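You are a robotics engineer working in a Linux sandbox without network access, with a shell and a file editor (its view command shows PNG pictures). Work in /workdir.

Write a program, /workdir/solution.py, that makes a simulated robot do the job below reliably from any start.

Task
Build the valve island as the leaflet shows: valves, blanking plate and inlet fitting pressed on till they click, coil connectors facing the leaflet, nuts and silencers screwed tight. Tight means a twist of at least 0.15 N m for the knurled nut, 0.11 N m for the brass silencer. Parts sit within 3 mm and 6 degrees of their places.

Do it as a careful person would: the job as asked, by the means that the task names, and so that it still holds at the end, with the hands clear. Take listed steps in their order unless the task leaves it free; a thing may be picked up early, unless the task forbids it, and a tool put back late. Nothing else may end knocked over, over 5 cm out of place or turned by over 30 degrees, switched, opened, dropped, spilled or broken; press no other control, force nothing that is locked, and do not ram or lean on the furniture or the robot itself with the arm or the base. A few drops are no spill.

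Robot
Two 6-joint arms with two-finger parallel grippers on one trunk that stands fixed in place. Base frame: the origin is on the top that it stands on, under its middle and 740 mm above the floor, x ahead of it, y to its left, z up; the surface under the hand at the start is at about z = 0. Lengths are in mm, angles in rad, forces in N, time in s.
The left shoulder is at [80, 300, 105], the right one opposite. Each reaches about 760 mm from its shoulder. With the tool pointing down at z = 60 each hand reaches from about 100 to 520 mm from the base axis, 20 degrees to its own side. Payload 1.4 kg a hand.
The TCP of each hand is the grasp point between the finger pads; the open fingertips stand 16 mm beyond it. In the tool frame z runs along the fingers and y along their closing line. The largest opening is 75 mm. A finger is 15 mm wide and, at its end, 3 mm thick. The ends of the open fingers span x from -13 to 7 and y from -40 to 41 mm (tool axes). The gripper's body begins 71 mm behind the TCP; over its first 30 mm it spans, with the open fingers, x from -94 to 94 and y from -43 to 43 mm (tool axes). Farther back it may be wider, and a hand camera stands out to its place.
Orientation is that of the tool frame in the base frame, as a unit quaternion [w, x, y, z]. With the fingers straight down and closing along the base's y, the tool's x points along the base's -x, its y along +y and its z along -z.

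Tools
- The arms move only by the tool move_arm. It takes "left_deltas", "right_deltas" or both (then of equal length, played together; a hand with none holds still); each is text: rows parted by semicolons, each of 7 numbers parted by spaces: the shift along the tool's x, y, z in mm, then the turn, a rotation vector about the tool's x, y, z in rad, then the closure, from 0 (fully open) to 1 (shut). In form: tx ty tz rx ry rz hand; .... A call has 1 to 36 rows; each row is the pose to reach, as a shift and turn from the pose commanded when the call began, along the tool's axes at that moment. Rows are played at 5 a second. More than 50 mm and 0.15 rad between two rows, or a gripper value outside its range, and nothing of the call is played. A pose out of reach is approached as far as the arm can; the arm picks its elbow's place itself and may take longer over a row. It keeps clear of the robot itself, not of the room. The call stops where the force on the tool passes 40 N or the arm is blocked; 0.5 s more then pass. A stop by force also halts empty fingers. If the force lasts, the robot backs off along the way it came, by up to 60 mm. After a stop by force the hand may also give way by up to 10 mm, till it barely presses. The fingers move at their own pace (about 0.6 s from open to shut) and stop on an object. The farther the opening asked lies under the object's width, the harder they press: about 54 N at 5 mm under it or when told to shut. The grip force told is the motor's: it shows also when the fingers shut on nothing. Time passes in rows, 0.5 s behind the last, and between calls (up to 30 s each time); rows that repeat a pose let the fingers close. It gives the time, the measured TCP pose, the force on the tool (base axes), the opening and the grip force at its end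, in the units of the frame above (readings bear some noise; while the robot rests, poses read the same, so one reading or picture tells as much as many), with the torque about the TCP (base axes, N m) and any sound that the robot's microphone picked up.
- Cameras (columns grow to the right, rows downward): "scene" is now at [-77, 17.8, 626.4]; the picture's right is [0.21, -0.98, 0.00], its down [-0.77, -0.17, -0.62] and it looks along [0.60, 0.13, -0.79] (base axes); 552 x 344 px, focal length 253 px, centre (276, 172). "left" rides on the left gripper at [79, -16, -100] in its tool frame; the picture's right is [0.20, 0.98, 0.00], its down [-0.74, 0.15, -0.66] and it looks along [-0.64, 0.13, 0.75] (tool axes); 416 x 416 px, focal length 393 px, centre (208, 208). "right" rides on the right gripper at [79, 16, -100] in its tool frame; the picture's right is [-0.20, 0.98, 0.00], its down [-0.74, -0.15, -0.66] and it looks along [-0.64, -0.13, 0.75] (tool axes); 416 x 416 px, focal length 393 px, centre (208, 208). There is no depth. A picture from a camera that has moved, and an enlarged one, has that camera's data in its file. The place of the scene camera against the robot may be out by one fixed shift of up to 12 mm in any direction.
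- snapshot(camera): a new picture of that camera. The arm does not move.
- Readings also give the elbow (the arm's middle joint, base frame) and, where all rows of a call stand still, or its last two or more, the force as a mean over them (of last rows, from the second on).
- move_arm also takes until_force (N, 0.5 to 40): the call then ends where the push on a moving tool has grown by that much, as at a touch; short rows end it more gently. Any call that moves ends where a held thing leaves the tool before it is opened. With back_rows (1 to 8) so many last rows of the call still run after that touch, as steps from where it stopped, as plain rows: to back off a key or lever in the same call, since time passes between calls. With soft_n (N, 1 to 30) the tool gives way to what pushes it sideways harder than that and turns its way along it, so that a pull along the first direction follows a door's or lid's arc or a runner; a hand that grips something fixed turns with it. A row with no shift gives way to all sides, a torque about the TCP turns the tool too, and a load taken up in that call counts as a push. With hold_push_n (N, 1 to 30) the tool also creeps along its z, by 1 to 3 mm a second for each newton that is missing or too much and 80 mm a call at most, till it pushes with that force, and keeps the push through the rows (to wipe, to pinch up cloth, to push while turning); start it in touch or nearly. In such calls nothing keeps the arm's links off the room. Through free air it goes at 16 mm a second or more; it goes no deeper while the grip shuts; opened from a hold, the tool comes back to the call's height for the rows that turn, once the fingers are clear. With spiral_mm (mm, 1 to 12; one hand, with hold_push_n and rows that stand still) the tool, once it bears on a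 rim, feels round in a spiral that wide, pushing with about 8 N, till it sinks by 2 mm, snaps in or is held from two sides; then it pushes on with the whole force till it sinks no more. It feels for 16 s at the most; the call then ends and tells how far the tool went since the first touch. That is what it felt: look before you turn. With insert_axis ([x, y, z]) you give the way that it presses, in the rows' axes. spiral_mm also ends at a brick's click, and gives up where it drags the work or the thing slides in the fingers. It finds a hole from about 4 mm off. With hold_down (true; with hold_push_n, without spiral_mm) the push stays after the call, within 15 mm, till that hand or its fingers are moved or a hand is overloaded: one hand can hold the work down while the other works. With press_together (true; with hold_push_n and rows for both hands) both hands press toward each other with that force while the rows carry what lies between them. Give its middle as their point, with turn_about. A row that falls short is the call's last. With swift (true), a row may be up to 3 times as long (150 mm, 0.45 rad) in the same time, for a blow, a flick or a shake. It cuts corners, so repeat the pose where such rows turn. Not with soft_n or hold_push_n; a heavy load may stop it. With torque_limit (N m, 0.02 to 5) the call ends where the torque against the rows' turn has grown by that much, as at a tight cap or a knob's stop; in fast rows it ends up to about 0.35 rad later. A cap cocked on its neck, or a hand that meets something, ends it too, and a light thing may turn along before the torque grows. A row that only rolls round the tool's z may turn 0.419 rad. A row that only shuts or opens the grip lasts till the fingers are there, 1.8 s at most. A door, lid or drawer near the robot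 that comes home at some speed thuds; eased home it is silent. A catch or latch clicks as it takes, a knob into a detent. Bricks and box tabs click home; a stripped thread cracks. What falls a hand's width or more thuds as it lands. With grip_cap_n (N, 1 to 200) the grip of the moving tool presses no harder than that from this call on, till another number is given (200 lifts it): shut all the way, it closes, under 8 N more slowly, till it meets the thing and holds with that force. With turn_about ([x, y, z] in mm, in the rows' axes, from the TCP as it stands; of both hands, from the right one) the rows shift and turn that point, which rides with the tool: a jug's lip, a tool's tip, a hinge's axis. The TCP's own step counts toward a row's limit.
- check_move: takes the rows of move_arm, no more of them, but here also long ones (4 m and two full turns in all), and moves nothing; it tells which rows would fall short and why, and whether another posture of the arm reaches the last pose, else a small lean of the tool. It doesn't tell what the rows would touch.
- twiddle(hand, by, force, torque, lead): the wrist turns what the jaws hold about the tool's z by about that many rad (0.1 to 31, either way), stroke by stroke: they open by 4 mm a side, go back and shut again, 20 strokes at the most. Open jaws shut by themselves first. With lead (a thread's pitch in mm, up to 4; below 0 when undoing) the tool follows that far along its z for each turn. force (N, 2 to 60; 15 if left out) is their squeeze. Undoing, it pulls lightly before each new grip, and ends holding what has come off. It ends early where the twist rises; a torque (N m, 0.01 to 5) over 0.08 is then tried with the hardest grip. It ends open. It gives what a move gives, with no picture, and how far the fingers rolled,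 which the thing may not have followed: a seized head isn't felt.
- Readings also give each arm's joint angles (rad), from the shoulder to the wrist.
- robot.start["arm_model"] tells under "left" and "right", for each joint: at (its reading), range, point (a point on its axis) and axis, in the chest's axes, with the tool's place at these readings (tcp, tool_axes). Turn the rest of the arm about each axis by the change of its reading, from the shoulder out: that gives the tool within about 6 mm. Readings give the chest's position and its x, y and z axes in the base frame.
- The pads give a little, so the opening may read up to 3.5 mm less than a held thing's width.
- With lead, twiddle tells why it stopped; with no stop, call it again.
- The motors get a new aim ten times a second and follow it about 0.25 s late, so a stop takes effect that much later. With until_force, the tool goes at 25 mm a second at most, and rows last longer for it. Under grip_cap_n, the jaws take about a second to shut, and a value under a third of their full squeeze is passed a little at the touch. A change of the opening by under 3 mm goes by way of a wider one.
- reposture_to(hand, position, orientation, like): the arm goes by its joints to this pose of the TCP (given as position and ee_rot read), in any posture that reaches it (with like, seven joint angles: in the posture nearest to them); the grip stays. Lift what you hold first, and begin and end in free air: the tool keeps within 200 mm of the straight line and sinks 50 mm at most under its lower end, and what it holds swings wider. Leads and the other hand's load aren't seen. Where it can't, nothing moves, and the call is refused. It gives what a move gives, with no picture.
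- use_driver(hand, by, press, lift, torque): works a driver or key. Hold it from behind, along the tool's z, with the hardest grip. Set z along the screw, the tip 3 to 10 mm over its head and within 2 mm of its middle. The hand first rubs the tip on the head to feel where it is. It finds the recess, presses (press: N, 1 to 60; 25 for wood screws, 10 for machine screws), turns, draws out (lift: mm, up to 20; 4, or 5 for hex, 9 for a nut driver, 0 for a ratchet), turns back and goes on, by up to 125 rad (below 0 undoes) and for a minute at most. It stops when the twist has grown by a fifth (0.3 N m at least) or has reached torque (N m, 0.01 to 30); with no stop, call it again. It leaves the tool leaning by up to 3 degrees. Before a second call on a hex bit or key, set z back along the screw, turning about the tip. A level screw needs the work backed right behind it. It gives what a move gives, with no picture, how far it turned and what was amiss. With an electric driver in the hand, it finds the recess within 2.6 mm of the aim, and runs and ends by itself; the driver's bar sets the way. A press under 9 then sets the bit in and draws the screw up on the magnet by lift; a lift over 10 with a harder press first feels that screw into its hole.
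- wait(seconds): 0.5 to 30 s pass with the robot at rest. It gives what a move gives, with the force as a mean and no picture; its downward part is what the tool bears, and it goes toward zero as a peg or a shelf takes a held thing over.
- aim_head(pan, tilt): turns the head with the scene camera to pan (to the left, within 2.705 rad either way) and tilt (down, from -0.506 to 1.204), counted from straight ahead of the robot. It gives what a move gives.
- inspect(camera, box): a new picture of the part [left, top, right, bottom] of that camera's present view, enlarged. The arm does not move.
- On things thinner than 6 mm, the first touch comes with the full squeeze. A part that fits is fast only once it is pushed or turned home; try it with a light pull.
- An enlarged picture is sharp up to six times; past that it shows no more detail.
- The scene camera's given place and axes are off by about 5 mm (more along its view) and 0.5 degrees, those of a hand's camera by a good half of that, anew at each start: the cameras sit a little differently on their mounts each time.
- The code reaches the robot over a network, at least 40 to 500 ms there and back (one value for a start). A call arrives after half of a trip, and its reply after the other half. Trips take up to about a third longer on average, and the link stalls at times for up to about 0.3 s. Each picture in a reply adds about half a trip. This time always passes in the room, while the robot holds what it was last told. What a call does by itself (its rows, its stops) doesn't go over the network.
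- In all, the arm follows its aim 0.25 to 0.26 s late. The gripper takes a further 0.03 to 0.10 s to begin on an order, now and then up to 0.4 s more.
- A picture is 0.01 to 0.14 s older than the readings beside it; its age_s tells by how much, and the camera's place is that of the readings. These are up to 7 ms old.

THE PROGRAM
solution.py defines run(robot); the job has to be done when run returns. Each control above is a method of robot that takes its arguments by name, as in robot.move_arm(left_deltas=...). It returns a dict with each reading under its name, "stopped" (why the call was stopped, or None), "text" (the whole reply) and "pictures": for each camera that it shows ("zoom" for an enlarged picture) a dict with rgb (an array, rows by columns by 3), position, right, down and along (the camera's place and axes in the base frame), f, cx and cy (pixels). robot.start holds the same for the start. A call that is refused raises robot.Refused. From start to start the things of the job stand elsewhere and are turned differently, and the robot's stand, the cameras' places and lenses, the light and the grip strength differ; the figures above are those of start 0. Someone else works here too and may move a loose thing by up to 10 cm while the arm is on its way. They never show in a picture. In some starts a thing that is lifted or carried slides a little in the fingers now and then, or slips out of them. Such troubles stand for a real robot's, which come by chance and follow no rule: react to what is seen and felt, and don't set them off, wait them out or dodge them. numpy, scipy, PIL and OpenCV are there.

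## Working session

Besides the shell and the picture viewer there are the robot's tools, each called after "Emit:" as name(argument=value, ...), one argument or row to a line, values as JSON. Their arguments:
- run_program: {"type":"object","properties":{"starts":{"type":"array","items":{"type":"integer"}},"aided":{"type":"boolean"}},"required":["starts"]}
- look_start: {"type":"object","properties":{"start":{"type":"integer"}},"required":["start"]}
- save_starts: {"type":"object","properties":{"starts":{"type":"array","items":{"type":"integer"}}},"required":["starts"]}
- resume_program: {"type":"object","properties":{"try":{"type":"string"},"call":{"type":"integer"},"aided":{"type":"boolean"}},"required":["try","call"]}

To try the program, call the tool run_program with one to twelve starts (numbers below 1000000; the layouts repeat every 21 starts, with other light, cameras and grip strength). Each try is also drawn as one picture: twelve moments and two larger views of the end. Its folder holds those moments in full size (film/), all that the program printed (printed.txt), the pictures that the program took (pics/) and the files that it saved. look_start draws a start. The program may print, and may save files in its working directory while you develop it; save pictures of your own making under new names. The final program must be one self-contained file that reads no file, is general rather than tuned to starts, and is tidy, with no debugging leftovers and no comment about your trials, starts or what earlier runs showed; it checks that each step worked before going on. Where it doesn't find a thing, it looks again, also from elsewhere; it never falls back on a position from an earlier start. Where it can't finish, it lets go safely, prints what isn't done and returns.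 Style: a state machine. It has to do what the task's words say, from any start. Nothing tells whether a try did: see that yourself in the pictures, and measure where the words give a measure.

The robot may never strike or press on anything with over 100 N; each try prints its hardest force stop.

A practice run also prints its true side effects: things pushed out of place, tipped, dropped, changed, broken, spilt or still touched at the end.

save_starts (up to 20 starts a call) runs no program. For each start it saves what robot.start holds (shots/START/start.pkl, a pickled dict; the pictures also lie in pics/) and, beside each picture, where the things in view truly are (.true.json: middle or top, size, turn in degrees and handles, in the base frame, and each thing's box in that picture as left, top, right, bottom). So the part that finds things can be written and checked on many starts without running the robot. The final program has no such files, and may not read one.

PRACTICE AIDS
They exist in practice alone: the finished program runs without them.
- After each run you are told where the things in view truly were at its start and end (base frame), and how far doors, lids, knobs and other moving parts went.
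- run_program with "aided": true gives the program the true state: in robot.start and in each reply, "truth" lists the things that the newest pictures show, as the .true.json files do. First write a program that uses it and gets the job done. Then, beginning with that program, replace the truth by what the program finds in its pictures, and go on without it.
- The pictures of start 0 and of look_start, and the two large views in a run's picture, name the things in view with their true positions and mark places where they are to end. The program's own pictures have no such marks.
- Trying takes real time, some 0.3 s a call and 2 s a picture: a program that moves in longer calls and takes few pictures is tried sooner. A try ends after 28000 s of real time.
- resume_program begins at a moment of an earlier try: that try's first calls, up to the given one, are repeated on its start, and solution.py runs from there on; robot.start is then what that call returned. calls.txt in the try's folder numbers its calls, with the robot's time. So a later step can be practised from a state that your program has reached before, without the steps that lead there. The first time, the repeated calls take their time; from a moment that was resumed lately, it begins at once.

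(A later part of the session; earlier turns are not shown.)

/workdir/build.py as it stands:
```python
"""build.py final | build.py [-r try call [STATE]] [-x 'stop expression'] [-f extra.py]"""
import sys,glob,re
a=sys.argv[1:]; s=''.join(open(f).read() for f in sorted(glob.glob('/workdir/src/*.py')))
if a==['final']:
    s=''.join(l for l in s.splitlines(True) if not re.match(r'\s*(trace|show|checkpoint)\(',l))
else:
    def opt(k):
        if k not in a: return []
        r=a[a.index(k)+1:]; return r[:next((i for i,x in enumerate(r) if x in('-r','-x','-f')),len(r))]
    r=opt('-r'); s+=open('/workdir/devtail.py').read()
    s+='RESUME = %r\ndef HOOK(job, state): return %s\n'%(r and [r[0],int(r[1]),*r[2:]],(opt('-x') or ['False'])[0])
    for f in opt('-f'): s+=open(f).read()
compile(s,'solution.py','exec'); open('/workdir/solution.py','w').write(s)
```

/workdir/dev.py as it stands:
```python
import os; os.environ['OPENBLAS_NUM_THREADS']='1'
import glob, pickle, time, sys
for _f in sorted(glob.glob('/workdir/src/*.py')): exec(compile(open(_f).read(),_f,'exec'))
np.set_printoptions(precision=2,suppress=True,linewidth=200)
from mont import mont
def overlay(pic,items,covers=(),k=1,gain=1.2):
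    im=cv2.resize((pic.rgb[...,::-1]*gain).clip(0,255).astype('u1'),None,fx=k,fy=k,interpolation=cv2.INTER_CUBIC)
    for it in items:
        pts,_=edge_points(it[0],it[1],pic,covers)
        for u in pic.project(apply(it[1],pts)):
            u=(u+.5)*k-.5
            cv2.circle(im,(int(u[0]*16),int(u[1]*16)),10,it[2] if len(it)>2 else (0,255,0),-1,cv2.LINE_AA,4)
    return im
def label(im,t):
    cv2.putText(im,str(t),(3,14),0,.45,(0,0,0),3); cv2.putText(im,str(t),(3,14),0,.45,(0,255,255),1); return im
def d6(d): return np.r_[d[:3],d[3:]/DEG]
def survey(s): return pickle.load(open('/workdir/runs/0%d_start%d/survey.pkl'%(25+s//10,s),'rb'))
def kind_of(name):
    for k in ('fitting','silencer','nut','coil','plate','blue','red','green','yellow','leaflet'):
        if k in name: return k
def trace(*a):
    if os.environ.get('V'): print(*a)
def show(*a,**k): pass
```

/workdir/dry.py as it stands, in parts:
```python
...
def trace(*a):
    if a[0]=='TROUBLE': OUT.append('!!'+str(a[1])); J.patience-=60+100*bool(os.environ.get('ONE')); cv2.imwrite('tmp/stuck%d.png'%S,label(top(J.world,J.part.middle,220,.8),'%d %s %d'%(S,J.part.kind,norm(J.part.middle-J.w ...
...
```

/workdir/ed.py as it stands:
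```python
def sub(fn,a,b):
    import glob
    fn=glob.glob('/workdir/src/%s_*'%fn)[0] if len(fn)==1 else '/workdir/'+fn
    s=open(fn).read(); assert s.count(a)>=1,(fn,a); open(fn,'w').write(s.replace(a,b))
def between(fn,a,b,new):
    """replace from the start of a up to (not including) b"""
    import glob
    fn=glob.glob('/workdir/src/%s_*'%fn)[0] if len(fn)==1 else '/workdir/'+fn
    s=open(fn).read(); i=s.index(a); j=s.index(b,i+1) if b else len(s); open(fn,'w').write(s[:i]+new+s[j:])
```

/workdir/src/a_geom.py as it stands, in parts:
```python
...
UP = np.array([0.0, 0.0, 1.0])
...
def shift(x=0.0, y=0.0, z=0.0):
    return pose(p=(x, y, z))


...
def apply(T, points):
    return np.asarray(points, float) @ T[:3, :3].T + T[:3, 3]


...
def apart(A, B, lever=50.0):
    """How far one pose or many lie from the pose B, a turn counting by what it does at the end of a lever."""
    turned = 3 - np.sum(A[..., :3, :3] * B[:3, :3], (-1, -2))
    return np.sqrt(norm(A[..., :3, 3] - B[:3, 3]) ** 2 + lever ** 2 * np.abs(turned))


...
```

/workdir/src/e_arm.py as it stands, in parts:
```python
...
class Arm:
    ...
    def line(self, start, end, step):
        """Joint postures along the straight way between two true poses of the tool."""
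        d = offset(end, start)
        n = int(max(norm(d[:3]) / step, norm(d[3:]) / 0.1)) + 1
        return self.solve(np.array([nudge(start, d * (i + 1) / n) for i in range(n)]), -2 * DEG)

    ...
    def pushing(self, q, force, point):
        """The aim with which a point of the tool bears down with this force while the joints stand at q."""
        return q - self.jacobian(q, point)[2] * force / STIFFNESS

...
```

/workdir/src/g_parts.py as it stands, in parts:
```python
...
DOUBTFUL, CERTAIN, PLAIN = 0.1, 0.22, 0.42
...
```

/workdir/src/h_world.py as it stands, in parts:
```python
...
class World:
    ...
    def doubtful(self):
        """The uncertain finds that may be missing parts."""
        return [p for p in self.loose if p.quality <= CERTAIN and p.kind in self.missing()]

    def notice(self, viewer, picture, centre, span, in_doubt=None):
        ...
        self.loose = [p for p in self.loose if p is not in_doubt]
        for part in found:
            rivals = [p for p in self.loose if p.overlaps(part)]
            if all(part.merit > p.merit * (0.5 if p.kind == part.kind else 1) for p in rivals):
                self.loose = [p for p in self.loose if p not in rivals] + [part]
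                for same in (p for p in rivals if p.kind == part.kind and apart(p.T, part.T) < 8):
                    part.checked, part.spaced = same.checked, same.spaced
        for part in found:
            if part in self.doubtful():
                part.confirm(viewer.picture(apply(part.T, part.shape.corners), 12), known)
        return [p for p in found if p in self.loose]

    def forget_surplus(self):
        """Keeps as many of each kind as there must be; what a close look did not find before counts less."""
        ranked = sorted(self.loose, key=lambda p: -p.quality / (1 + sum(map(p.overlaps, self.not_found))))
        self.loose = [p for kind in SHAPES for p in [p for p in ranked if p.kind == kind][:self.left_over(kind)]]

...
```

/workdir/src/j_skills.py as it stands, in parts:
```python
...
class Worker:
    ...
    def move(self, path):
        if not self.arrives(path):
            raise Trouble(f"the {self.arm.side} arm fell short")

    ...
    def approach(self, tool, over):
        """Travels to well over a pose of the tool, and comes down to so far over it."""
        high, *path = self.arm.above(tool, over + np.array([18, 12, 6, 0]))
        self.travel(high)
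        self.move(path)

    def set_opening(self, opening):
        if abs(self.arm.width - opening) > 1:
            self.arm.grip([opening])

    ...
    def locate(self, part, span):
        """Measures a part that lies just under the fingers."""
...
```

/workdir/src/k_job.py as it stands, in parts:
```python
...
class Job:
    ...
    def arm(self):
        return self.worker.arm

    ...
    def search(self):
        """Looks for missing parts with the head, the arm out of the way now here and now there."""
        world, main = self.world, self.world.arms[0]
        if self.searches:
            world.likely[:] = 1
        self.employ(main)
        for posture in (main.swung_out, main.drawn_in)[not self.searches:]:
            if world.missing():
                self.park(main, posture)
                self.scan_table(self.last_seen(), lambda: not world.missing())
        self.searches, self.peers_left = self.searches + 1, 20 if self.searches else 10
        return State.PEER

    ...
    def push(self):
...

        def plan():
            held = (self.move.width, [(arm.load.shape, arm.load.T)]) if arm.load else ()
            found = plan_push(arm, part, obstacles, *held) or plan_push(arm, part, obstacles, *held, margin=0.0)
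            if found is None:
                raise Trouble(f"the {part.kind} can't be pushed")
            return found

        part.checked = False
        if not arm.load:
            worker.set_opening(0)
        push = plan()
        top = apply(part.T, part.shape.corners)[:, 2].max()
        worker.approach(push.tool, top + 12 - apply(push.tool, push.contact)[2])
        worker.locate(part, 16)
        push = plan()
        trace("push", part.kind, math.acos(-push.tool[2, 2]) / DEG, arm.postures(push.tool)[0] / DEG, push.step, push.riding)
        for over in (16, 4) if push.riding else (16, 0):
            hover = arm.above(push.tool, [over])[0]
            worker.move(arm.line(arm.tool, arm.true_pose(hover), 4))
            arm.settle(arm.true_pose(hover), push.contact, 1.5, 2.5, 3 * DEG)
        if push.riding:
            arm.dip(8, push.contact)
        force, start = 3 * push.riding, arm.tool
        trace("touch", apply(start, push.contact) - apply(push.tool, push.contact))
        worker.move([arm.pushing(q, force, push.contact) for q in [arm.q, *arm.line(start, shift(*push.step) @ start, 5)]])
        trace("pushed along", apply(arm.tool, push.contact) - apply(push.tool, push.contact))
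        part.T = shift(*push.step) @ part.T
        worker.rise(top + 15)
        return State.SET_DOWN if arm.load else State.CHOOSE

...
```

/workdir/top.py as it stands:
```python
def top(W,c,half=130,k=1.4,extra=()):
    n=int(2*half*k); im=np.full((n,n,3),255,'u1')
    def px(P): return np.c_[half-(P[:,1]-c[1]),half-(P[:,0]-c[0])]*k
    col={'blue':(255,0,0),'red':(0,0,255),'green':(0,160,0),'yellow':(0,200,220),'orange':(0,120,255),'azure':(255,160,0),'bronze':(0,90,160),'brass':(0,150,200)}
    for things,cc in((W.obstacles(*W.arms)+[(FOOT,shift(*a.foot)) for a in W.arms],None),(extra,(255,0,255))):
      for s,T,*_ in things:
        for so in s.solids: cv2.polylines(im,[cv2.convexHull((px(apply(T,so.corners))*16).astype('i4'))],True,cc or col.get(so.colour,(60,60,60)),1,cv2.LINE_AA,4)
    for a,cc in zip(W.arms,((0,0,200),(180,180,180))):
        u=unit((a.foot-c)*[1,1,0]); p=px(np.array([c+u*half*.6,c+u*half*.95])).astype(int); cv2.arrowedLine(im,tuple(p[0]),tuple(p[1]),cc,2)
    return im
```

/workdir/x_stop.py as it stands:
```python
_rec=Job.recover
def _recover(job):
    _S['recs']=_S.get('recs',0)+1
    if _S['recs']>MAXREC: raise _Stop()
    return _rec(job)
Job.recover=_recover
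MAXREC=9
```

View /workdir/tmp/a.png

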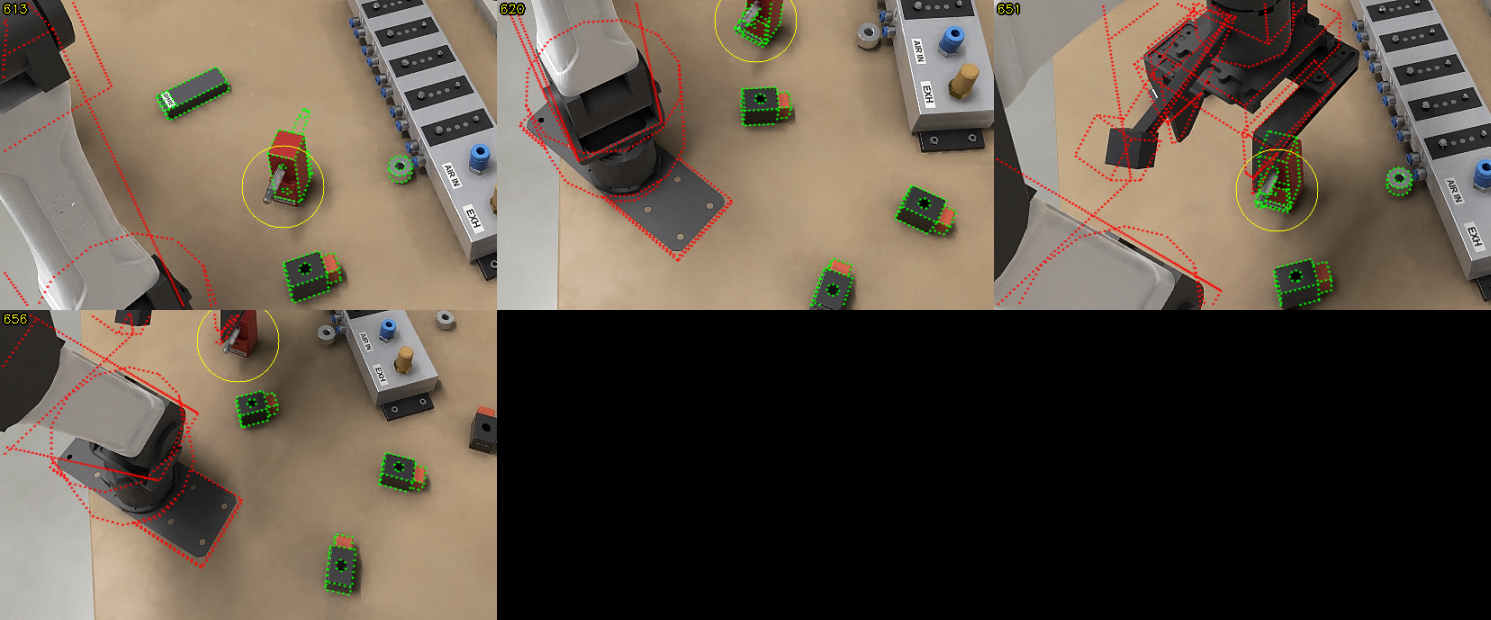

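```bash
cd /workdir && cat > tmp/e.py <<'E'
from ed import *
sub('k','''        if self.searches:
            world.likely[:] = 1
''','''        if self.searches:
            world.grow_stale()
''')
sub('h','''    def forget_surplus(self):''','''    def grow_stale(self):
        """Things have moved: a missing part may be anywhere, and a new find counts for more than an old one."""
        self.likely[:] = 1
        for part in self.loose:
            part.score /= 4

    def forget_surplus(self):''')
sub('h','''            if part in self.doubtful():
''','''            if part in self.doubtful() or part.kind in self.astray and part.quality < PLAIN:
''')
between('k','''        part.checked = False
        if not arm.load:
            worker.set_opening(0)''','''        trace("push", part.kind''','''        part.checked, top = False, apply(part.T, part.shape.corners)[:, 2].max()
        if not arm.load:
            worker.set_opening(0)
        first = plan()
        worker.approach(first.tool, top + 12 - apply(first.tool, first.contact)[2])
        worker.locate(part, 16)
        push = plan()
        if apart(push.tool, first.tool) > 25:
            worker.approach(push.tool, top + 12 - apply(push.tool, push.contact)[2])
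''')
between('k','''        force, start = 3 * push.riding, arm.tool''','''        trace("pushed along"''','''        miss = apply(arm.tool, push.contact) - apply(push.tool, push.contact)
        trace("touch", miss)
        path = arm.line(arm.tool, shift(*push.step + miss * UP) @ push.tool, 5)
        worker.move([arm.pushing(q, 3 * push.riding, push.contact) for q in [arm.q, *path]])
''')
E
./py tmp/e.py; cat dall; sed -n 1,200p dry.py | head -70
```

```text
#!/bin/bash
cd /workdir; printf "%s\n" ${@:-$(seq 0 19)} | xargs -P2 -I{} bash -c "timeout ${TO:-100} ./py dry.py {} 2>&1 | tail -n 4 || echo {} timeout" | sort -n | cut -c1-330
"""decision logic over the layouts with the skills stubbed out"""
from t14 import *
exec(open('top.py').read())
def checkpoint(*a): pass
def trace(*a):
    if a[0]=='TROUBLE': OUT.append('!!'+str(a[1])); J.patience-=60+100*bool(os.environ.get('ONE')); cv2.imwrite('tmp/stuck%d.png'%S,label(top(J.world,J.part.middle,220,.8),'%d %s %d'%(S,J.part.kind,norm(J.part.middle-J.world.arms[0].foot))))
import dev; dev.checkpoint=checkpoint; dev.trace=trace
def put(A,q): A.told=A.commanded=inv(A.bias)@A.tool_pose(q)
Arm.picture=lambda *a:None
Arm.permits=lambda *a,**k:True
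def travel(w,goal):
    global GOAL; GOAL=goal
    r=plan_route(w.arm,goal,w.world.obstacles(w.arm)); put(w.arm,goal)
Worker.set_opening=lambda *a:None; Worker.travel=travel; Worker.move=lambda w,p:put(w.arm,p[-1])
class Dry(Job):
    def calibrate(j): j.arm.calibrated=True; OUT.append('CAL'); return State.CHOOSE
    def examine(j):
        W,p=j.world,j.part; arm=min(W.arms,key=lambda a:abs(norm(p.middle-a.foot)-330)-150*(a is j.arm))
        if not j.employ(arm): return State.CALIBRATE
        j.view_of(p.middle,p); p.checked=True; return State.CHOOSE
    def fetch(j):
        m,p,A=j.move,j.part,j.arm; T=m.source@m.grip; g=A.self_gap(A.postures(T)[0],j.world.arms)
        OUT.append(p.kind[:3]+'%s%d%s%s%s'%('' if A is j.world.arms[0] else 'O',round(-math.asin(T[2,0])/DEG),'w' if m.width>40 else 's' if m.width<10 else '','(%.0f)'%m.play if m.play<3.5 else '','<%d>'%g if g<20 else '')+('' if m.final else '>'))
        A.width=m.width+10; j.worker.approach(T,max(T[2,3],apply(p.T,p.shape.corners)[:,2].max())+22-T[2,3])
        j.world.loose.remove(p); A.load=Part(p.kind,inv(m.grip),1,1); put(A,A.above(T,[25])[0])
        return State.PUSH if j.pushed else State.INSERT if m.final else State.SET_DOWN
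    def set_down(j):
        j.worker.approach(j.move.target@j.move.grip,14); j.arm.load=None; j.worker.rise(60)
        j.part.T=j.move.target; j.part.spaced=True; j.world.loose.append(j.part); return State.EXAMINE
    def insert(j):
        s=j.slot; j.worker.approach(j.move.target@j.move.grip,s.meets_at-s.rests_at+12); j.arm.load=None; j.worker.rise(40)
        if s.thread:
            r=plan_strokes(j.arm,apply(j.world.M@s.seat,(s.thread.grip_height+s.rests_at)*UP),s.rests_at,HOLDS[s.kind][0][2]+13,j.world.obstacles(j.arm,*[x for x in j.world.slots if x.seat[0,3]==s.seat[0,3]]))
            if len(r)<17: OUT.append('[%d]'%(len(r)*7.5-7.5))
        s.filled=True; v=s.under.under if s.kind=='nut' else s
        if v.clicks:
            t0=time.time(); T,c,o=plan_press(j.world,j.arm,v,j.world.M@v.seat); j.arm.width=o; j.worker.approach(T,9); j.worker.rise(55)
            if os.environ.get('P'): OUT.append('P%d/%d/%.0f/%.1fs'%(o,-math.asin(T[2,0])/DEG,clearance(j.arm,j.arm.postures(T)[0],j.world.obstacles(j.arm,v),o),time.time()-t0))
        s.filled=s.fast=s.done=True; return State.CHOOSE
    def push(j):
        A,p=j.arm,j.pushed; d=plan_push(A,p,j.world.obstacles(p,A),*((j.move.width,[(A.load.shape,A.load.T)]) if A.load else ()))
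        OUT.append('PUSH:%s@%d/t%d/%d%s'%(p.kind[:3],norm(p.middle-A.foot),math.acos(-d.tool[2,2])/DEG+.5,norm(d.step),'r'*int(d.riding)))
        A.width=A.width if A.load else 0; j.worker.approach(d.tool,50)
        p.T=shift(*d.step)@p.T; put(A,A.above(shift(*d.step)@d.tool,[70])[0]); return State.SET_DOWN if A.load else State.CHOOSE
    def search(j): OUT.append('SEARCH'); return None
    def recover(j): j.arm.load=None; return State.CHOOSE
    def finish(j): return None
for S in map(int,sys.argv[1:]):
    W=make(S); OUT=[]; t0=time.time(); J=Dry.__new__(Dry); J.world=W; J.head=type('H',(),{'picture':lambda *a:OUT.append('HEAD')})(); J.worker=Worker(W.arms[0],W); J.robot=type('R',(),{'Refused':KeyError})
    J.slot=J.part=J.move=J.pushed=None; J.most_done,J.patience,J.searches,J.peers_left=0,PATIENCE,0,0; W.arms[0].calibrated=True
    for A in W.arms:
        q=A.q; A.errors=ERROR_USUAL.copy(); A.errors[3]=float(os.environ.get('J4',-2))*DEG; A.bias=A.reading_bias(A.errors); A.home=A.swung_out if A is W.arms[0] else A.drawn_in; put(A,A.home)
    for p in W.loose: p.checked=p.spaced=False
    J.run(State.CHOOSE)
    print(S,'%.0fs'%(time.time()-t0),'done',J.most_done,'moves',len(OUT),' '.join(o for o in OUT if os.environ.get('ALL') or not re.fullmatch(r'[a-z]{3}-?\d+>?',o)),flush=True)
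```

```bash
cd /workdir && rm -rf bak/src_042 && cp -r src bak/src_042 && python3 build.py -x '_S["t"]>3300' -f x_stop.py && python3 -m py_compile solution.py && TO=150 J4=-4 ./dall 0 8
```

```text
0 34s done 16 moves 21 PUSH:yel@706/t60/200r blu50s> PUSH:pla@729/t56/200r pla20w(2) gre30s yel40s CAL nut40(3)
8 36s done 16 moves 25 PUSH:pla@611/t32/144r PUSH:blu@677/t48/200r red50s> PUSH:yel@746/t64/176r yel40s> coi-10w>
```

Emit:
run_program(
  starts=[127,128,131,132,133,137,138,140,141,142,144,145],
  aided=true,
)

```text
start 127: the program ran to its end; ended at 2099 s after 1471 calls; force stops 0; side effects: none; picture: runs/042_start127/film.png
truly, at the start (base frame, mm): solenoid coil middle [289.0, 282.0, 14.0], turned 140.0 degrees; solenoid coil middle [245.0, 185.0, 14.0], turned 115.0 degrees; solenoid coil middle [176.0, 118.0, 14.0], turned 34.0 degrees; solenoid coil middle [263.0, -56.0, 14.0], turned 88.0 degrees; blue valve middle [681.0, 254.0, 33.0], turned -92.0 degrees; knurled nut middle [175.0, -89.0, 8.0], turned 68.0 degrees; knurled nut middle [366.0, 266.0, 8.0], turned 86.0 degrees; green valve middle [524.0, 361.0, 33.0], turned 147.0 degrees; knurled nut middle [245.0, -172.0, 8.0], turned 66.0 degrees; yellow valve middle [617.0, 196.0, 33.0], turned 46.0 degrees; brass silencer middle [429.0, 352.0, 22.0], turned 9.0 degrees; brass silencer middle [522.0, 197.0, 22.0], turned 56.0 degrees; blue inlet fitting middle [332.0, -81.0, 20.0], turned -78.0 degrees; blanking plate middle [563.0, 289.0, 8.0], turned 140.0 degrees; leaflet middle [579.0, -77.0, 133.0], turned -132.0 degrees
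truly, at the end (base frame, mm): solenoid coil middle [412.0, 180.0, 82.0], turned -136.0 degrees; solenoid coil middle [446.0, 212.0, 82.0], turned -136.0 degrees; solenoid coil middle [348.0, 114.0, 82.0], turned -135.0 degrees; solenoid coil middle [315.0, 82.0, 82.0], turned -136.0 degrees; blue valve middle [428.0, 230.0, 73.0], turned -136.0 degrees; knurled nut middle [344.0, 119.0, 104.0], turned -58.0 degrees; red valve middle [395.0, 197.0, 73.0], turned -136.0 degrees; knurled nut middle [408.0, 184.0, 104.0], turned 166.0 degrees; green valve middle [330.0, 132.0, 73.0], turned -136.0 degrees; knurled nut middle [311.0, 86.0, 104.0], turned 179.0 degrees; yellow valve middle [298.0, 100.0, 73.0], turned -135.0 degrees; knurled nut middle [441.0, 216.0, 104.0], turned -2.0 degrees; brass silencer middle [463.0, 265.0, 53.0], turned 153.0 degrees; brass silencer middle [230.0, 32.0, 53.0], turned 104.0 degrees; blue inlet fitting middle [263.0, 65.0, 46.0], turned 161.0 degrees; blanking plate middle [363.0, 165.0, 48.0], turned -135.0 degrees
The valve island is built.

start 128: the program ran to its end; ended at 2216 s after 1399 calls; force stops 0; side effects: none; picture: runs/042_start128/film.png
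truly, at the start (base frame, mm): solenoid coil middle [497.0, -218.0, 14.0], turned 74.0 degrees; solenoid coil middle [454.0, -338.0, 14.0], turned -53.0 degrees; solenoid coil middle [580.0, -369.0, 14.0], turned 90.0 degrees; solenoid coil middle [551.0, -157.0, 14.0], turned -170.0 degrees; blue valve middle [326.0, 214.0, 33.0], turned -71.0 degrees; knurled nut middle [331.0, -62.0, 8.0], turned -52.0 degrees; red valve middle [199.0, -127.0, 33.0], turned 70.0 degrees; knurled nut middle [274.0, -280.0, 8.0], turned 128.0 degrees; green valve middle [249.0, 123.0, 33.0], turned 152.0 degrees; yellow valve middle [175.0, 8.0, 33.0], turned 123.0 degrees; knurled nut middle [556.0, -502.0, 8.0], turned 42.0 degrees; brass silencer middle [208.0, -209.0, 22.0], turned -41.0 degrees; brass silencer middle [391.0, -81.0, 22.0], turned -156.0 degrees; blue inlet fitting middle [496.0, -71.0, 20.0], turned 44.0 degrees; blanking plate middle [179.0, 193.0, 8.0], turned 130.0 degrees; leaflet middle [601.0, 73.0, 133.0], turned -42.0 degrees
truly, at the end (base frame, mm): solenoid coil middle [380.0, -147.0, 82.0], turned -43.0 degrees; solenoid coil middle [412.0, -179.0, 82.0], turned -44.0 degrees; knurled nut middle [376.0, -151.0, 112.0], turned 45.0 degrees; green valve middle [363.0, -165.0, 73.0], turned -45.0 degrees; yellow valve middle [395.0, -197.0, 73.0], turned -45.0 degrees; knurled nut middle [556.0, -502.0, 8.0], turned 42.0 degrees; brass silencer middle [463.0, -265.0, 53.0], turned 161.0 degrees; blue inlet fitting middle [430.0, -232.0, 46.0], turned 159.0 degrees; leaflet middle [601.0, 73.0, 133.0], turned -42.0 degrees

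start 131: the program ran to its end; ended at 2358 s after 1495 calls; force stops 0; side effects: none; picture: runs/042_start131/film.png
truly, at the start (base frame, mm): solenoid coil middle [726.0, -427.0, 14.0], turned 108.0 degrees; solenoid coil middle [784.0, -383.0, 14.0], turned 77.0 degrees; solenoid coil middle [416.0, -126.0, 14.0], turned 58.0 degrees; blue valve middle [333.0, 43.0, 33.0], turned 20.0 degrees; knurled nut middle [346.0, -46.0, 8.0], turned -172.0 degrees; red valve middle [314.0, -340.0, 33.0], turned 70.0 degrees; knurled nut middle [691.0, -339.0, 8.0], turned 100.0 degrees; green valve middle [394.0, 178.0, 33.0], turned -72.0 degrees; knurled nut middle [584.0, -120.0, 8.0], turned 24.0 degrees; yellow valve middle [226.0, -121.0, 33.0], turned -52.0 degrees; knurled nut middle [485.0, -196.0, 8.0], turned -99.0 degrees; brass silencer middle [258.0, -258.0, 22.0], turned -91.0 degrees; brass silencer middle [419.0, -390.0, 22.0], turned 53.0 degrees; blue inlet fitting middle [400.0, -313.0, 20.0], turned 174.0 degrees; blanking plate middle [132.0, 114.0, 8.0], turned -15.0 degrees; leaflet middle [683.0, -17.0, 133.0], turned -46.0 degrees
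truly, at the end (base frame, mm): solenoid coil middle [451.0, -218.0, 82.0], turned -44.0 degrees; solenoid coil middle [483.0, -250.0, 82.0], turned -45.0 degrees; solenoid coil middle [354.0, -121.0, 82.0], turned -45.0 degrees; solenoid coil middle [387.0, -153.0, 82.0], turned -45.0 degrees; blue valve middle [336.0, -138.0, 73.0], turned -46.0 degrees; knurled nut middle [350.0, -125.0, 104.0], turned -179.0 degrees; red valve middle [368.0, -170.0, 73.0], turned -46.0 degrees; knurled nut middle [479.0, -254.0, 104.0], turned 167.0 degrees; green valve middle [434.0, -235.0, 73.0], turned -46.0 degrees; knurled nut middle [447.0, -222.0, 104.0], turned 61.0 degrees; yellow valve middle [466.0, -268.0, 73.0], turned -46.0 degrees; knurled nut middle [382.0, -157.0, 104.0], turned -88.0 degrees; brass silencer middle [301.0, -103.0, 53.0], turned 91.0 degrees; brass silencer middle [534.0, -336.0, 53.0], turned 28.0 degrees; blue inlet fitting middle [501.0, -303.0, 46.0], turned 105.0 degrees; blanking plate middle [401.0, -203.0, 48.0], turned -45.0 degrees
The valve island is built.

start 132: the program ran to its end; ended at 2586 s after 1724 calls; force stops 1, the hardest at 40 N; side effects: none; picture: runs/042_start132/film.png
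truly, at the start (base frame, mm): solenoid coil middle [69.0, -83.0, 14.0], turned 122.0 degrees; solenoid coil middle [142.0, 270.0, 14.0], turned 179.0 degrees; solenoid coil middle [378.0, 174.0, 14.0], turned -83.0 degrees; solenoid coil middle [111.0, 23.0, 14.0], turned -155.0 degrees; blue valve middle [312.0, 624.0, 33.0], turned 37.0 degrees; knurled nut middle [484.0, -42.0, 8.0], turned 42.0 degrees; red valve middle [53.0, 493.0, 33.0], turned -28.0 degrees; green valve middle [217.0, 684.0, 33.0], turned -125.0 degrees; knurled nut middle [415.0, -29.0, 8.0], turned 21.0 degrees; yellow valve middle [319.0, 756.0, 33.0], turned -56.0 degrees; knurled nut middle [199.0, 262.0, 8.0], turned -92.0 degrees; brass silencer middle [441.0, 285.0, 22.0], turned 176.0 degrees; blue inlet fitting middle [196.0, 183.0, 9.0], turned 140.0 degrees; blanking plate middle [416.0, 717.0, 8.0], turned 136.0 degrees; leaflet middle [589.0, 395.0, 133.0], turned -93.0 degrees
truly, at the end (base frame, mm): solenoid coil middle [315.0, 277.0, 82.0], turned -90.0 degrees; solenoid coil middle [314.0, 368.0, 82.0], turned -91.0 degrees; solenoid coil middle [315.0, 414.0, 82.0], turned -92.0 degrees; blue valve middle [290.0, 415.0, 73.0], turned -91.0 degrees; knurled nut middle [309.0, 277.0, 104.0], turned 68.0 degrees; red valve middle [290.0, 369.0, 73.0], turned -91.0 degrees; knurled nut middle [339.0, 372.0, 8.0], turned -49.0 degrees; green valve middle [290.0, 277.0, 73.0], turned -90.0 degrees; knurled nut middle [309.0, 369.0, 104.0], turned 163.0 degrees; knurled nut middle [309.0, 415.0, 104.0], turned -99.0 degrees; brass silencer middle [290.0, 465.0, 53.0], turned 163.0 degrees; blanking plate middle [290.0, 323.0, 48.0], turned -90.0 degrees; leaflet middle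 [589.0, 395.0, 133.0], turned -93.0 degrees

start 133: the simulator could not run this start; take another

start 137: the program ran to its end; ended at 2255 s after 1435 calls; force stops 0; side effects: none; picture: runs/042_start137/film.png
truly, at the start (base frame, mm): solenoid coil middle [338.0, 95.0, 14.0], turned 17.0 degrees; solenoid coil middle [155.0, 30.0, 14.0], turned -82.0 degrees; solenoid coil middle [107.0, -98.0, 14.0], turned 6.0 degrees; solenoid coil middle [408.0, -61.0, 14.0], turned 119.0 degrees; blue valve middle [352.0, 374.0, 33.0], turned -96.0 degrees; knurled nut middle [548.0, 292.0, 8.0], turned 18.0 degrees; red valve middle [809.0, 417.0, 33.0], turned -173.0 degrees; knurled nut middle [174.0, 303.0, 8.0], turned 81.0 degrees; green valve middle [687.0, 653.0, 33.0], turned -52.0 degrees; knurled nut middle [84.0, 108.0, 8.0], turned -33.0 degrees; yellow valve middle [683.0, 391.0, 33.0], turned 118.0 degrees; knurled nut middle [159.0, -40.0, 8.0], turned -125.0 degrees; brass silencer middle [573.0, 474.0, 22.0], turned 108.0 degrees; brass silencer middle [420.0, 152.0, 9.0], turned -64.0 degrees; blue inlet fitting middle [252.0, 265.0, 20.0], turned -173.0 degrees; blanking plate middle [522.0, 410.0, 8.0], turned 56.0 degrees
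truly, at the end (base frame, mm): solenoid coil middle [446.0, 283.0, 82.0], turned -135.0 degrees; solenoid coil middle [413.0, 250.0, 82.0], turned -135.0 degrees; solenoid coil middle [347.0, 185.0, 82.0], turned -136.0 degrees; solenoid coil middle [314.0, 153.0, 82.0], turned -136.0 degrees; blue valve middle [428.0, 301.0, 73.0], turned -136.0 degrees; knurled nut middle [311.0, 157.0, 104.0], turned -32.0 degrees; red valve middle [395.0, 268.0, 73.0], turned -136.0 degrees; knurled nut middle [441.0, 287.0, 104.0], turned 119.0 degrees; green valve middle [330.0, 203.0, 73.0], turned -136.0 degrees; knurled nut middle [408.0, 254.0, 104.0], turned 152.0 degrees; yellow valve middle [298.0, 170.0, 73.0], turned -136.0 degrees; knurled nut middle [343.0, 189.0, 104.0], turned -28.0 degrees; brass silencer middle [463.0, 336.0, 53.0], turned 120.0 degrees; blanking plate middle [363.0, 235.0, 48.0], turned -135.0 degrees
The valve island is built.

start 138: the program ran to its end; ended at 1621 s after 910 calls; force stops 0; side effects: vi valve2 is still touched; picture: runs/042_start138/film.png
truly, at the start (base frame, mm): solenoid coil middle [189.0, 86.0, 14.0], turned -86.0 degrees; solenoid coil middle [243.0, 239.0, 14.0], turned 96.0 degrees; solenoid coil middle [351.0, 70.0, 14.0], turned -71.0 degrees; solenoid coil middle [365.0, -156.0, 14.0], turned 155.0 degrees; blue valve middle [379.0, 493.0, 33.0], turned 15.0 degrees; knurled nut middle [120.0, -30.0, 8.0], turned -1.0 degrees; red valve middle [332.0, 321.0, 33.0], turned -131.0 degrees; knurled nut middle [479.0, 166.0, 8.0], turned -68.0 degrees; green valve middle [651.0, 332.0, 33.0], turned -19.0 degrees; knurled nut middle [155.0, -70.0, 8.0], turned 25.0 degrees;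 yellow valve middle [780.0, 536.0, 33.0], turned 60.0 degrees; knurled nut middle [252.0, 28.0, 8.0], turned -178.0 degrees; brass silencer middle [699.0, 397.0, 22.0], turned -70.0 degrees; brass silencer middle [303.0, -30.0, 22.0], turned -172.0 degrees; blue inlet fitting middle [472.0, 387.0, 20.0], turned 91.0 degrees; blanking plate middle [538.0, 460.0, 8.0], turned 92.0 degrees
truly, at the end (base frame, mm): solenoid coil middle [243.0, 239.0, 14.0], turned 96.0 degrees; solenoid coil middle [351.0, 70.0, 14.0], turned -71.0 degrees; solenoid coil middle [365.0, -156.0, 14.0], turned 155.0 degrees; blue valve middle [479.0, 288.0, 74.0], turned -142.0 degrees; red valve middle [466.0, 268.0, 74.0], turned -136.0 degrees; knurled nut middle [479.0, 166.0, 8.0], turned -68.0 degrees; green valve middle [400.0, 200.0, 91.0], turned -126.0 degrees; yellow valve middle [369.0, 170.0, 73.0], turned -135.0 degrees; brass silencer middle [301.0, 103.0, 53.0], turned 105.0 degrees; blue inlet fitting middle [334.0, 136.0, 46.0], turned 47.0 degrees; blanking plate middle [433.0, 235.0, 48.0], turned -135.0 degrees; leaflet middle [703.0, 36.0, 133.0], turned -131.0 degrees

start 140: the program ran to its end; ended at 3308 s after 2155 calls; force stops 0; side effects: none; picture: runs/042_start140/film.png
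truly, at the start (base frame, mm): solenoid coil middle [102.0, 121.0, 14.0], turned 149.0 degrees; solenoid coil middle [181.0, 257.0, 14.0], turned 87.0 degrees; solenoid coil middle [259.0, 78.0, 14.0], turned -53.0 degrees; solenoid coil middle [165.0, 32.0, 14.0], turned -101.0 degrees; red valve middle [663.0, 429.0, 33.0], turned 153.0 degrees; knurled nut middle [255.0, -97.0, 8.0], turned 95.0 degrees; green valve middle [686.0, 281.0, 33.0], turned 18.0 degrees; knurled nut middle [296.0, 377.0, 8.0], turned 163.0 degrees; knurled nut middle [307.0, 174.0, 8.0], turned 54.0 degrees; brass silencer middle [335.0, 357.0, 9.0], turned 43.0 degrees; brass silencer middle [331.0, 50.0, 22.0], turned 124.0 degrees; blue inlet fitting middle [425.0, 180.0, 20.0], turned 30.0 degrees; leaflet middle [543.0, 33.0, 133.0], turned -144.0 degrees
truly, at the end (base frame, mm): solenoid coil middle [445.0, 353.0, 82.0], turned -136.0 degrees; solenoid coil middle [348.0, 256.0, 82.0], turned -136.0 degrees; solenoid coil middle [315.0, 222.0, 82.0], turned -134.0 degrees; solenoid coil middle [413.0, 320.0, 82.0], turned -136.0 degrees; blue valve middle [428.0, 371.0, 73.0], turned -136.0 degrees; knurled nut middle [441.0, 358.0, 104.0], turned 19.0 degrees; red valve middle [395.0, 339.0, 73.0], turned -136.0 degrees; green valve middle [331.0, 274.0, 73.0], turned -136.0 degrees; knurled nut middle [408.0, 325.0, 104.0], turned 123.0 degrees; yellow valve middle [297.0, 241.0, 73.0], turned -135.0 degrees; knurled nut middle [344.0, 260.0, 104.0], turned -179.0 degrees; brass silencer middle [463.0, 407.0, 53.0], turned -48.0 degrees; brass silencer middle [230.0, 173.0, 53.0], turned 92.0 degrees; blue inlet fitting middle [263.0, 206.0, 46.0], turned 1.0 degrees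; blanking plate middle [363.0, 306.0, 48.0], turned -135.0 degrees

start 141: the program ran to its end; ended at 2005 s after 1296 calls; force stops 0; side effects: none; picture: runs/042_start141/film.png
truly, at the start (base frame, mm): solenoid coil middle [254.0, -360.0, 14.0], turned -44.0 degrees; blue valve middle [277.0, 191.0, 33.0], turned 7.0 degrees; knurled nut middle [562.0, -321.0, 8.0], turned 116.0 degrees; red valve middle [296.0, 80.0, 33.0], turned 131.0 degrees; knurled nut middle [357.0, -358.0, 8.0], turned 137.0 degrees; green valve middle [161.0, -278.0, 33.0], turned -172.0 degrees; knurled nut middle [601.0, -255.0, 8.0], turned 54.0 degrees; yellow valve middle [201.0, 108.0, 33.0], turned -115.0 degrees; knurled nut middle [494.0, -174.0, 8.0], turned -148.0 degrees; brass silencer middle [366.0, 23.0, 22.0], turned -68.0 degrees; brass silencer middle [252.0, -254.0, 22.0], turned -143.0 degrees; blue inlet fitting middle [338.0, -94.0, 20.0], turned 138.0 degrees; blanking plate middle [129.0, -87.0, 8.0], turned -125.0 degrees; leaflet middle [555.0, 67.0, 133.0], turned -48.0 degrees
truly, at the end (base frame, mm): solenoid coil middle [315.0, -153.0, 82.0], turned -45.0 degrees; solenoid coil middle [380.0, -217.0, 82.0], turned -44.0 degrees; solenoid coil middle [413.0, -251.0, 82.0], turned -45.0 degrees; solenoid coil middle [283.0, -120.0, 82.0], turned -46.0 degrees; blue valve middle [265.0, -138.0, 73.0], turned -46.0 degrees; knurled nut middle [376.0, -222.0, 104.0], turned 105.0 degrees; red valve middle [298.0, -170.0, 73.0], turned -46.0 degrees; knurled nut middle [279.0, -125.0, 104.0], turned 19.0 degrees; green valve middle [363.0, -235.0, 73.0], turned -45.0 degrees; knurled nut middle [409.0, -255.0, 104.0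], turned 133.0 degrees; yellow valve middle [395.0, -268.0, 73.0], turned -46.0 degrees; knurled nut middle [311.0, -157.0, 104.0], turned 7.0 degrees; brass silencer middle [463.0, -336.0, 53.0], turned 53.0 degrees; brass silencer middle [230.0, -103.0, 53.0], turned -22.0 degrees; blue inlet fitting middle [430.0, -303.0, 46.0], turned 119.0 degrees; blanking plate middle [330.0, -203.0, 48.0], turned -45.0 degrees
The valve island is built.

start 142: the program ran to its end; ended at 3321 s after 1650 calls; force stops 0; side effects: none; picture: runs/042_start142/film.png
truly, at the start (base frame, mm): solenoid coil middle [47.0, -126.0, 14.0], turned -80.0 degrees; solenoid coil middle [43.0, 132.0, 14.0], turned 72.0 degrees; solenoid coil middle [149.0, 335.0, 14.0], turned -105.0 degrees; solenoid coil middle [125.0, 4.0, 14.0], turned 126.0 degrees; blue valve middle [547.0, 316.0, 33.0], turned 160.0 degrees; knurled nut middle [299.0, 104.0, 8.0], turned 37.0 degrees; red valve middle [224.0, 456.0, 33.0], turned 78.0 degrees; knurled nut middle [478.0, 248.0, 8.0], turned 122.0 degrees; green valve middle [461.0, 384.0, 33.0], turned -53.0 degrees; knurled nut middle [401.0, 191.0, 8.0], turned 87.0 degrees; yellow valve middle [324.0, 491.0, 33.0], turned 166.0 degrees; knurled nut middle [-17.0, 331.0, 8.0], turned -85.0 degrees; brass silencer middle [505.0, 508.0, 22.0], turned -131.0 degrees; brass silencer middle [274.0, 190.0, 22.0], turned 4.0 degrees; blue inlet fitting middle [377.0, 270.0, 20.0], turned -19.0 degrees; blanking plate middle [643.0, 531.0, 8.0], turned 125.0 degrees
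truly, at the end (base frame, mm): solenoid coil middle [277.0, 256.0, 82.0], turned -134.0 degrees; solenoid coil middle [374.0, 353.0, 82.0], turned -134.0 degrees; solenoid coil middle [149.0, 335.0, 14.0], turned -105.0 degrees; solenoid coil middle [342.0, 321.0, 82.0], turned -134.0 degrees; blue valve middle [357.0, 371.0, 73.0], turned -135.0 degrees; knurled nut middle [299.0, 104.0, 8.0], turned 37.0 degrees; red valve middle [325.0, 339.0, 73.0], turned -135.0 degrees; knurled nut middle [478.0, 248.0, 8.0], turned 122.0 degrees; green valve middle [260.0, 273.0, 73.0], turned -135.0 degrees; knurled nut middle [401.0, 191.0, 8.0], turned 87.0 degrees; yellow valve middle [227.0, 240.0, 74.0], turned -135.0 degrees; knurled nut middle [-104.0, 369.0, 8.0], turned -81.0 degrees; brass silencer middle [159.0, 173.0, 53.0], turned 87.0 degrees; brass silencer middle [392.0, 407.0, 53.0], turned 150.0 degrees; blue inlet fitting middle [192.0, 206.0, 46.0], turned -105.0 degrees; blanking plate middle [292.0, 306.0, 48.0], turned -135.0 degrees

start 144: the program ran to its end; ended at 2160 s after 1442 calls; force stops 0; side effects: none; picture: runs/042_start144/film.png
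truly, at the start (base frame, mm): solenoid coil middle [471.0, -186.0, 14.0], turned 12.0 degrees; solenoid coil middle [580.0, -181.0, 14.0], turned -111.0 degrees; solenoid coil middle [772.0, -301.0, 14.0], turned -112.0 degrees; solenoid coil middle [701.0, -156.0, 14.0], turned 8.0 degrees; blue valve middle [327.0, 110.0, 33.0], turned 172.0 degrees; knurled nut middle [397.0, -75.0, 8.0], turned 43.0 degrees; red valve middle [233.0, -271.0, 33.0], turned 55.0 degrees; knurled nut middle [318.0, -266.0, 8.0], turned -70.0 degrees; green valve middle [185.0, -104.0, 33.0], turned 69.0 degrees; yellow valve middle [211.0, 37.0, 33.0], turned 31.0 degrees; brass silencer middle [467.0, -110.0, 22.0], turned 48.0 degrees; brass silencer middle [574.0, -317.0, 22.0], turned -132.0 degrees; blue inlet fitting middle [415.0, 42.0, 20.0], turned -177.0 degrees; blanking plate middle [66.0, 155.0, 8.0], turned -156.0 degrees; leaflet middle [563.0, 89.0, 133.0], turned -46.0 degrees
truly, at the end (base frame, mm): solenoid coil middle [319.0, -85.0, 82.0], turned -45.0 degrees; solenoid coil middle [449.0, -216.0, 82.0], turned -45.0 degrees; solenoid coil middle [416.0, -182.0, 82.0], turned -45.0 degrees; solenoid coil middle [351.0, -118.0, 82.0], turned -44.0 degrees; blue valve middle [301.0, -103.0, 73.0], turned -46.0 degrees; knurled nut middle [412.0, -186.0, 104.0], turned -5.0 degrees; red valve middle [333.0, -135.0, 73.0], turned -46.0 degrees; knurled nut middle [314.0, -89.0, 104.0], turned -108.0 degrees; green valve middle [398.0, -200.0, 73.0], turned -46.0 degrees; knurled nut middle [445.0, -220.0, 104.0], turned 68.0 degrees; yellow valve middle [431.0, -233.0, 74.0], turned -46.0 degrees; knurled nut middle [347.0, -122.0, 104.0], turned 158.0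 degrees; brass silencer middle [265.0, -67.0, 53.0], turned 24.0 degrees; brass silencer middle [499.0, -301.0, 53.0], turned 123.0 degrees; blue inlet fitting middle [465.0, -267.0, 46.0], turned 134.0 degrees; blanking plate middle [366.0, -168.0, 48.0], turned -45.0 degrees
The valve island is built.

start 145: the program ran to its end; ended at 2004 s after 1105 calls; force stops 0; side effects: none; picture: runs/042_start145/film.png
truly, at the start (base frame, mm): solenoid coil middle [742.0, -152.0, 14.0], turned -39.0 degrees; solenoid coil middle [526.0, -356.0, 14.0], turned -157.0 degrees; solenoid coil middle [583.0, -108.0, 14.0], turned -111.0 degrees; solenoid coil middle [267.0, -407.0, 14.0], turned -73.0 degrees; blue valve middle [453.0, -66.0, 33.0], turned 71.0 degrees; knurled nut middle [355.0, 102.0, 8.0], turned -32.0 degrees; red valve middle [206.0, 45.0, 33.0], turned -106.0 degrees; knurled nut middle [768.0, -265.0, 8.0], turned -151.0 degrees; green valve middle [134.0, -153.0, 33.0], turned -95.0 degrees; knurled nut middle [575.0, -217.0, 8.0], turned 71.0 degrees; yellow valve middle [78.0, 100.0, 33.0], turned 160.0 degrees; brass silencer middle [522.0, -139.0, 22.0], turned -13.0 degrees; brass silencer middle [426.0, 15.0, 22.0], turned 18.0 degrees; blue inlet fitting middle [280.0, -252.0, 20.0], turned -22.0 degrees; blanking plate middle [150.0, 163.0, 8.0], turned -26.0 degrees; leaflet middle [554.0, 139.0, 133.0], turned -45.0 degrees
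truly, at the end (base frame, mm): solenoid coil middle [380.0, -146.0, 82.0], turned -43.0 degrees; solenoid coil middle [316.0, -83.0, 82.0], turned -46.0 degrees; solenoid coil middle [413.0, -179.0, 82.0], turned -43.0 degrees; solenoid coil middle [283.0, -50.0, 82.0], turned -45.0 degrees; blue valve middle [265.0, -67.0, 73.0], turned -46.0 degrees; knurled nut middle [279.0, -54.0, 104.0], turned -39.0 degrees; red valve middle [298.0, -100.0, 73.0], turned -46.0 degrees; knurled nut middle [376.0, -150.0, 104.0], turned -66.0 degrees; green valve middle [362.0, -164.0, 73.0], turned -46.0 degrees; knurled nut middle [311.0, -87.0, 104.0], turned 138.0 degrees; yellow valve middle [395.0, -197.0, 74.0], turned -45.0 degrees; knurled nut middle [419.0, -151.0, 8.0], turned -26.0 degrees; brass silencer middle [463.0, -265.0, 53.0], turned 85.0 degrees; brass silencer middle [230.0, -32.0, 53.0], turned -170.0 degrees; blue inlet fitting middle [430.0, -232.0, 46.0], turned -35.0 degrees; blanking plate middle [330.0, -132.0, 48.0], turned -45.0 degrees
```

```bash
cd /workdir; cat > trs <<'E'
#!/bin/bash
for d in runs/$1_*; do echo "== $d $(grep '^==' $d/log.txt | tail -1 | cut -c1-60)"; awk '/^==/{n=$2} /TROUBLE|Traceback|Error/{sub(/TROUBLE /,""); gsub(/ on the coil/,""); printf "%s:%s; ", n, substr($0,1,70)} END{print ""}' $d/log.txt; done 2>/dev/null
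E
chmod +x trs; ./trs 042; cat > lf <<'E'
#!/bin/bash
# compact log between calls
awk -v a=$2 -v b=$3 '/^==/{n=$2} n>=a&&n<b' runs/$1/log.txt | grep -v "^   #\|^at grip\|^way up${4:+\|$4}" | sed 's/ | cpu.*//; s/ on the coil//; s/-0\.0/0/g' | cut -c1-${W:-100} | tr '\n' ';' | sed 's/;==/\n/g'; echo
E
chmod +x lf
```

```text
== runs/042_start127 == 1469 t2093 FINISH nut on the coil on the yellow valve | c

== runs/042_start128 == 1399 t2215 RECOVER nut on the coil on the green valve | c
726:the coil is not where it was; 785:the coil lies the other way up; 946:the coil has slipped out; 978:the coil lies the other way up; 1294:the nut is not held as it should be; 1375:no room to turn; 1381:no room to turn; 1387:no room to turn; 1393:no room to turn; 1399:no room to turn; 
== runs/042_start131 == 1493 t2352 FINISH nut on the coil on the yellow valve | c
611:the coil is not held as it should be; 1056:the nut is not where it was; 1065:the nut is not where it was; 1097:the nut is not where it was; 
== runs/042_start132 == 1724 t2586 RECOVER nut on the coil on the yellow valve | 
8:the leaflet can't be read; 1040:the nut is not where it was; 1072:the fingers did not close on the nut; 1350:the fingers did not close on the nut on the green valve; 1377:the fingers did not close on the nut on the green valve; 1404:the fingers did not close on the nut on the green valve; 1413:the nut on the green valve is not in its place; 1585:the nut is not held as it should be; 1716:the nut can't be got at; 1721:the left arm was stopped: stopped in row 21 (left hand): the force on ; 
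== runs/042_start137 == 1433 t2249 FINISH nut on the coil on the yellow valve | c
122:the silencer is not where it was; 1206:the nut has slipped out; 
== runs/042_start138 == 910 t1619 RECOVER green valve | cpu 141 MB 247
249:the left arm fell short; 272:the left arm fell short; 275:the left arm fell short; 278:the left arm fell short; 281:the left arm fell short; 284:the left arm fell short; 289:no clear way for the left arm; 575:the plate has slipped out; 801:the yellow has slipped out; 903:the green is not held as it should be; 
== runs/042_start140 == 2155 t3307 PEER nut on the coil on the yellow valve | cpu
1547:the nut on the yellow valve is not in its place; 1682:the nut lies the other way up; 1944:no clear way for the left arm; 
== runs/042_start141 == 1294 t1998 FINISH nut on the coil on the yellow valve | c
358:the yellow has slipped out; 430:the red is not held as it should be; 446:the red has slipped out; 661:the coil is not where it was; 693:the coil lies the other way up; 
== runs/042_start142 == 1650 t3313 PEER coil on the yellow valve | cpu 570 MB 186
480:the yellow has slipped out; 646:the coil is not where it was; 1160:no clear way for the left arm; 1456:no coil is to be found; 1549:no clear way for the left arm; 
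== runs/042_start144 == 1440 t2153 FINISH nut on the coil on the yellow valve | c

== runs/042_start145 == 1105 t2002 RECOVER nut on the coil on the yellow valve | 
1068:the nut can't be got at; 1072:the nut can't be got at; 1076:the nut can't be got at; 1080:the nut can't be got at; 1084:the nut can't be got at; 1088:the nut can't be got at; 1092:the nut can't be got at; 1096:the nut can't be got at; 1100:the nut can't be got at; 1105:the nut can't be got at; 
```

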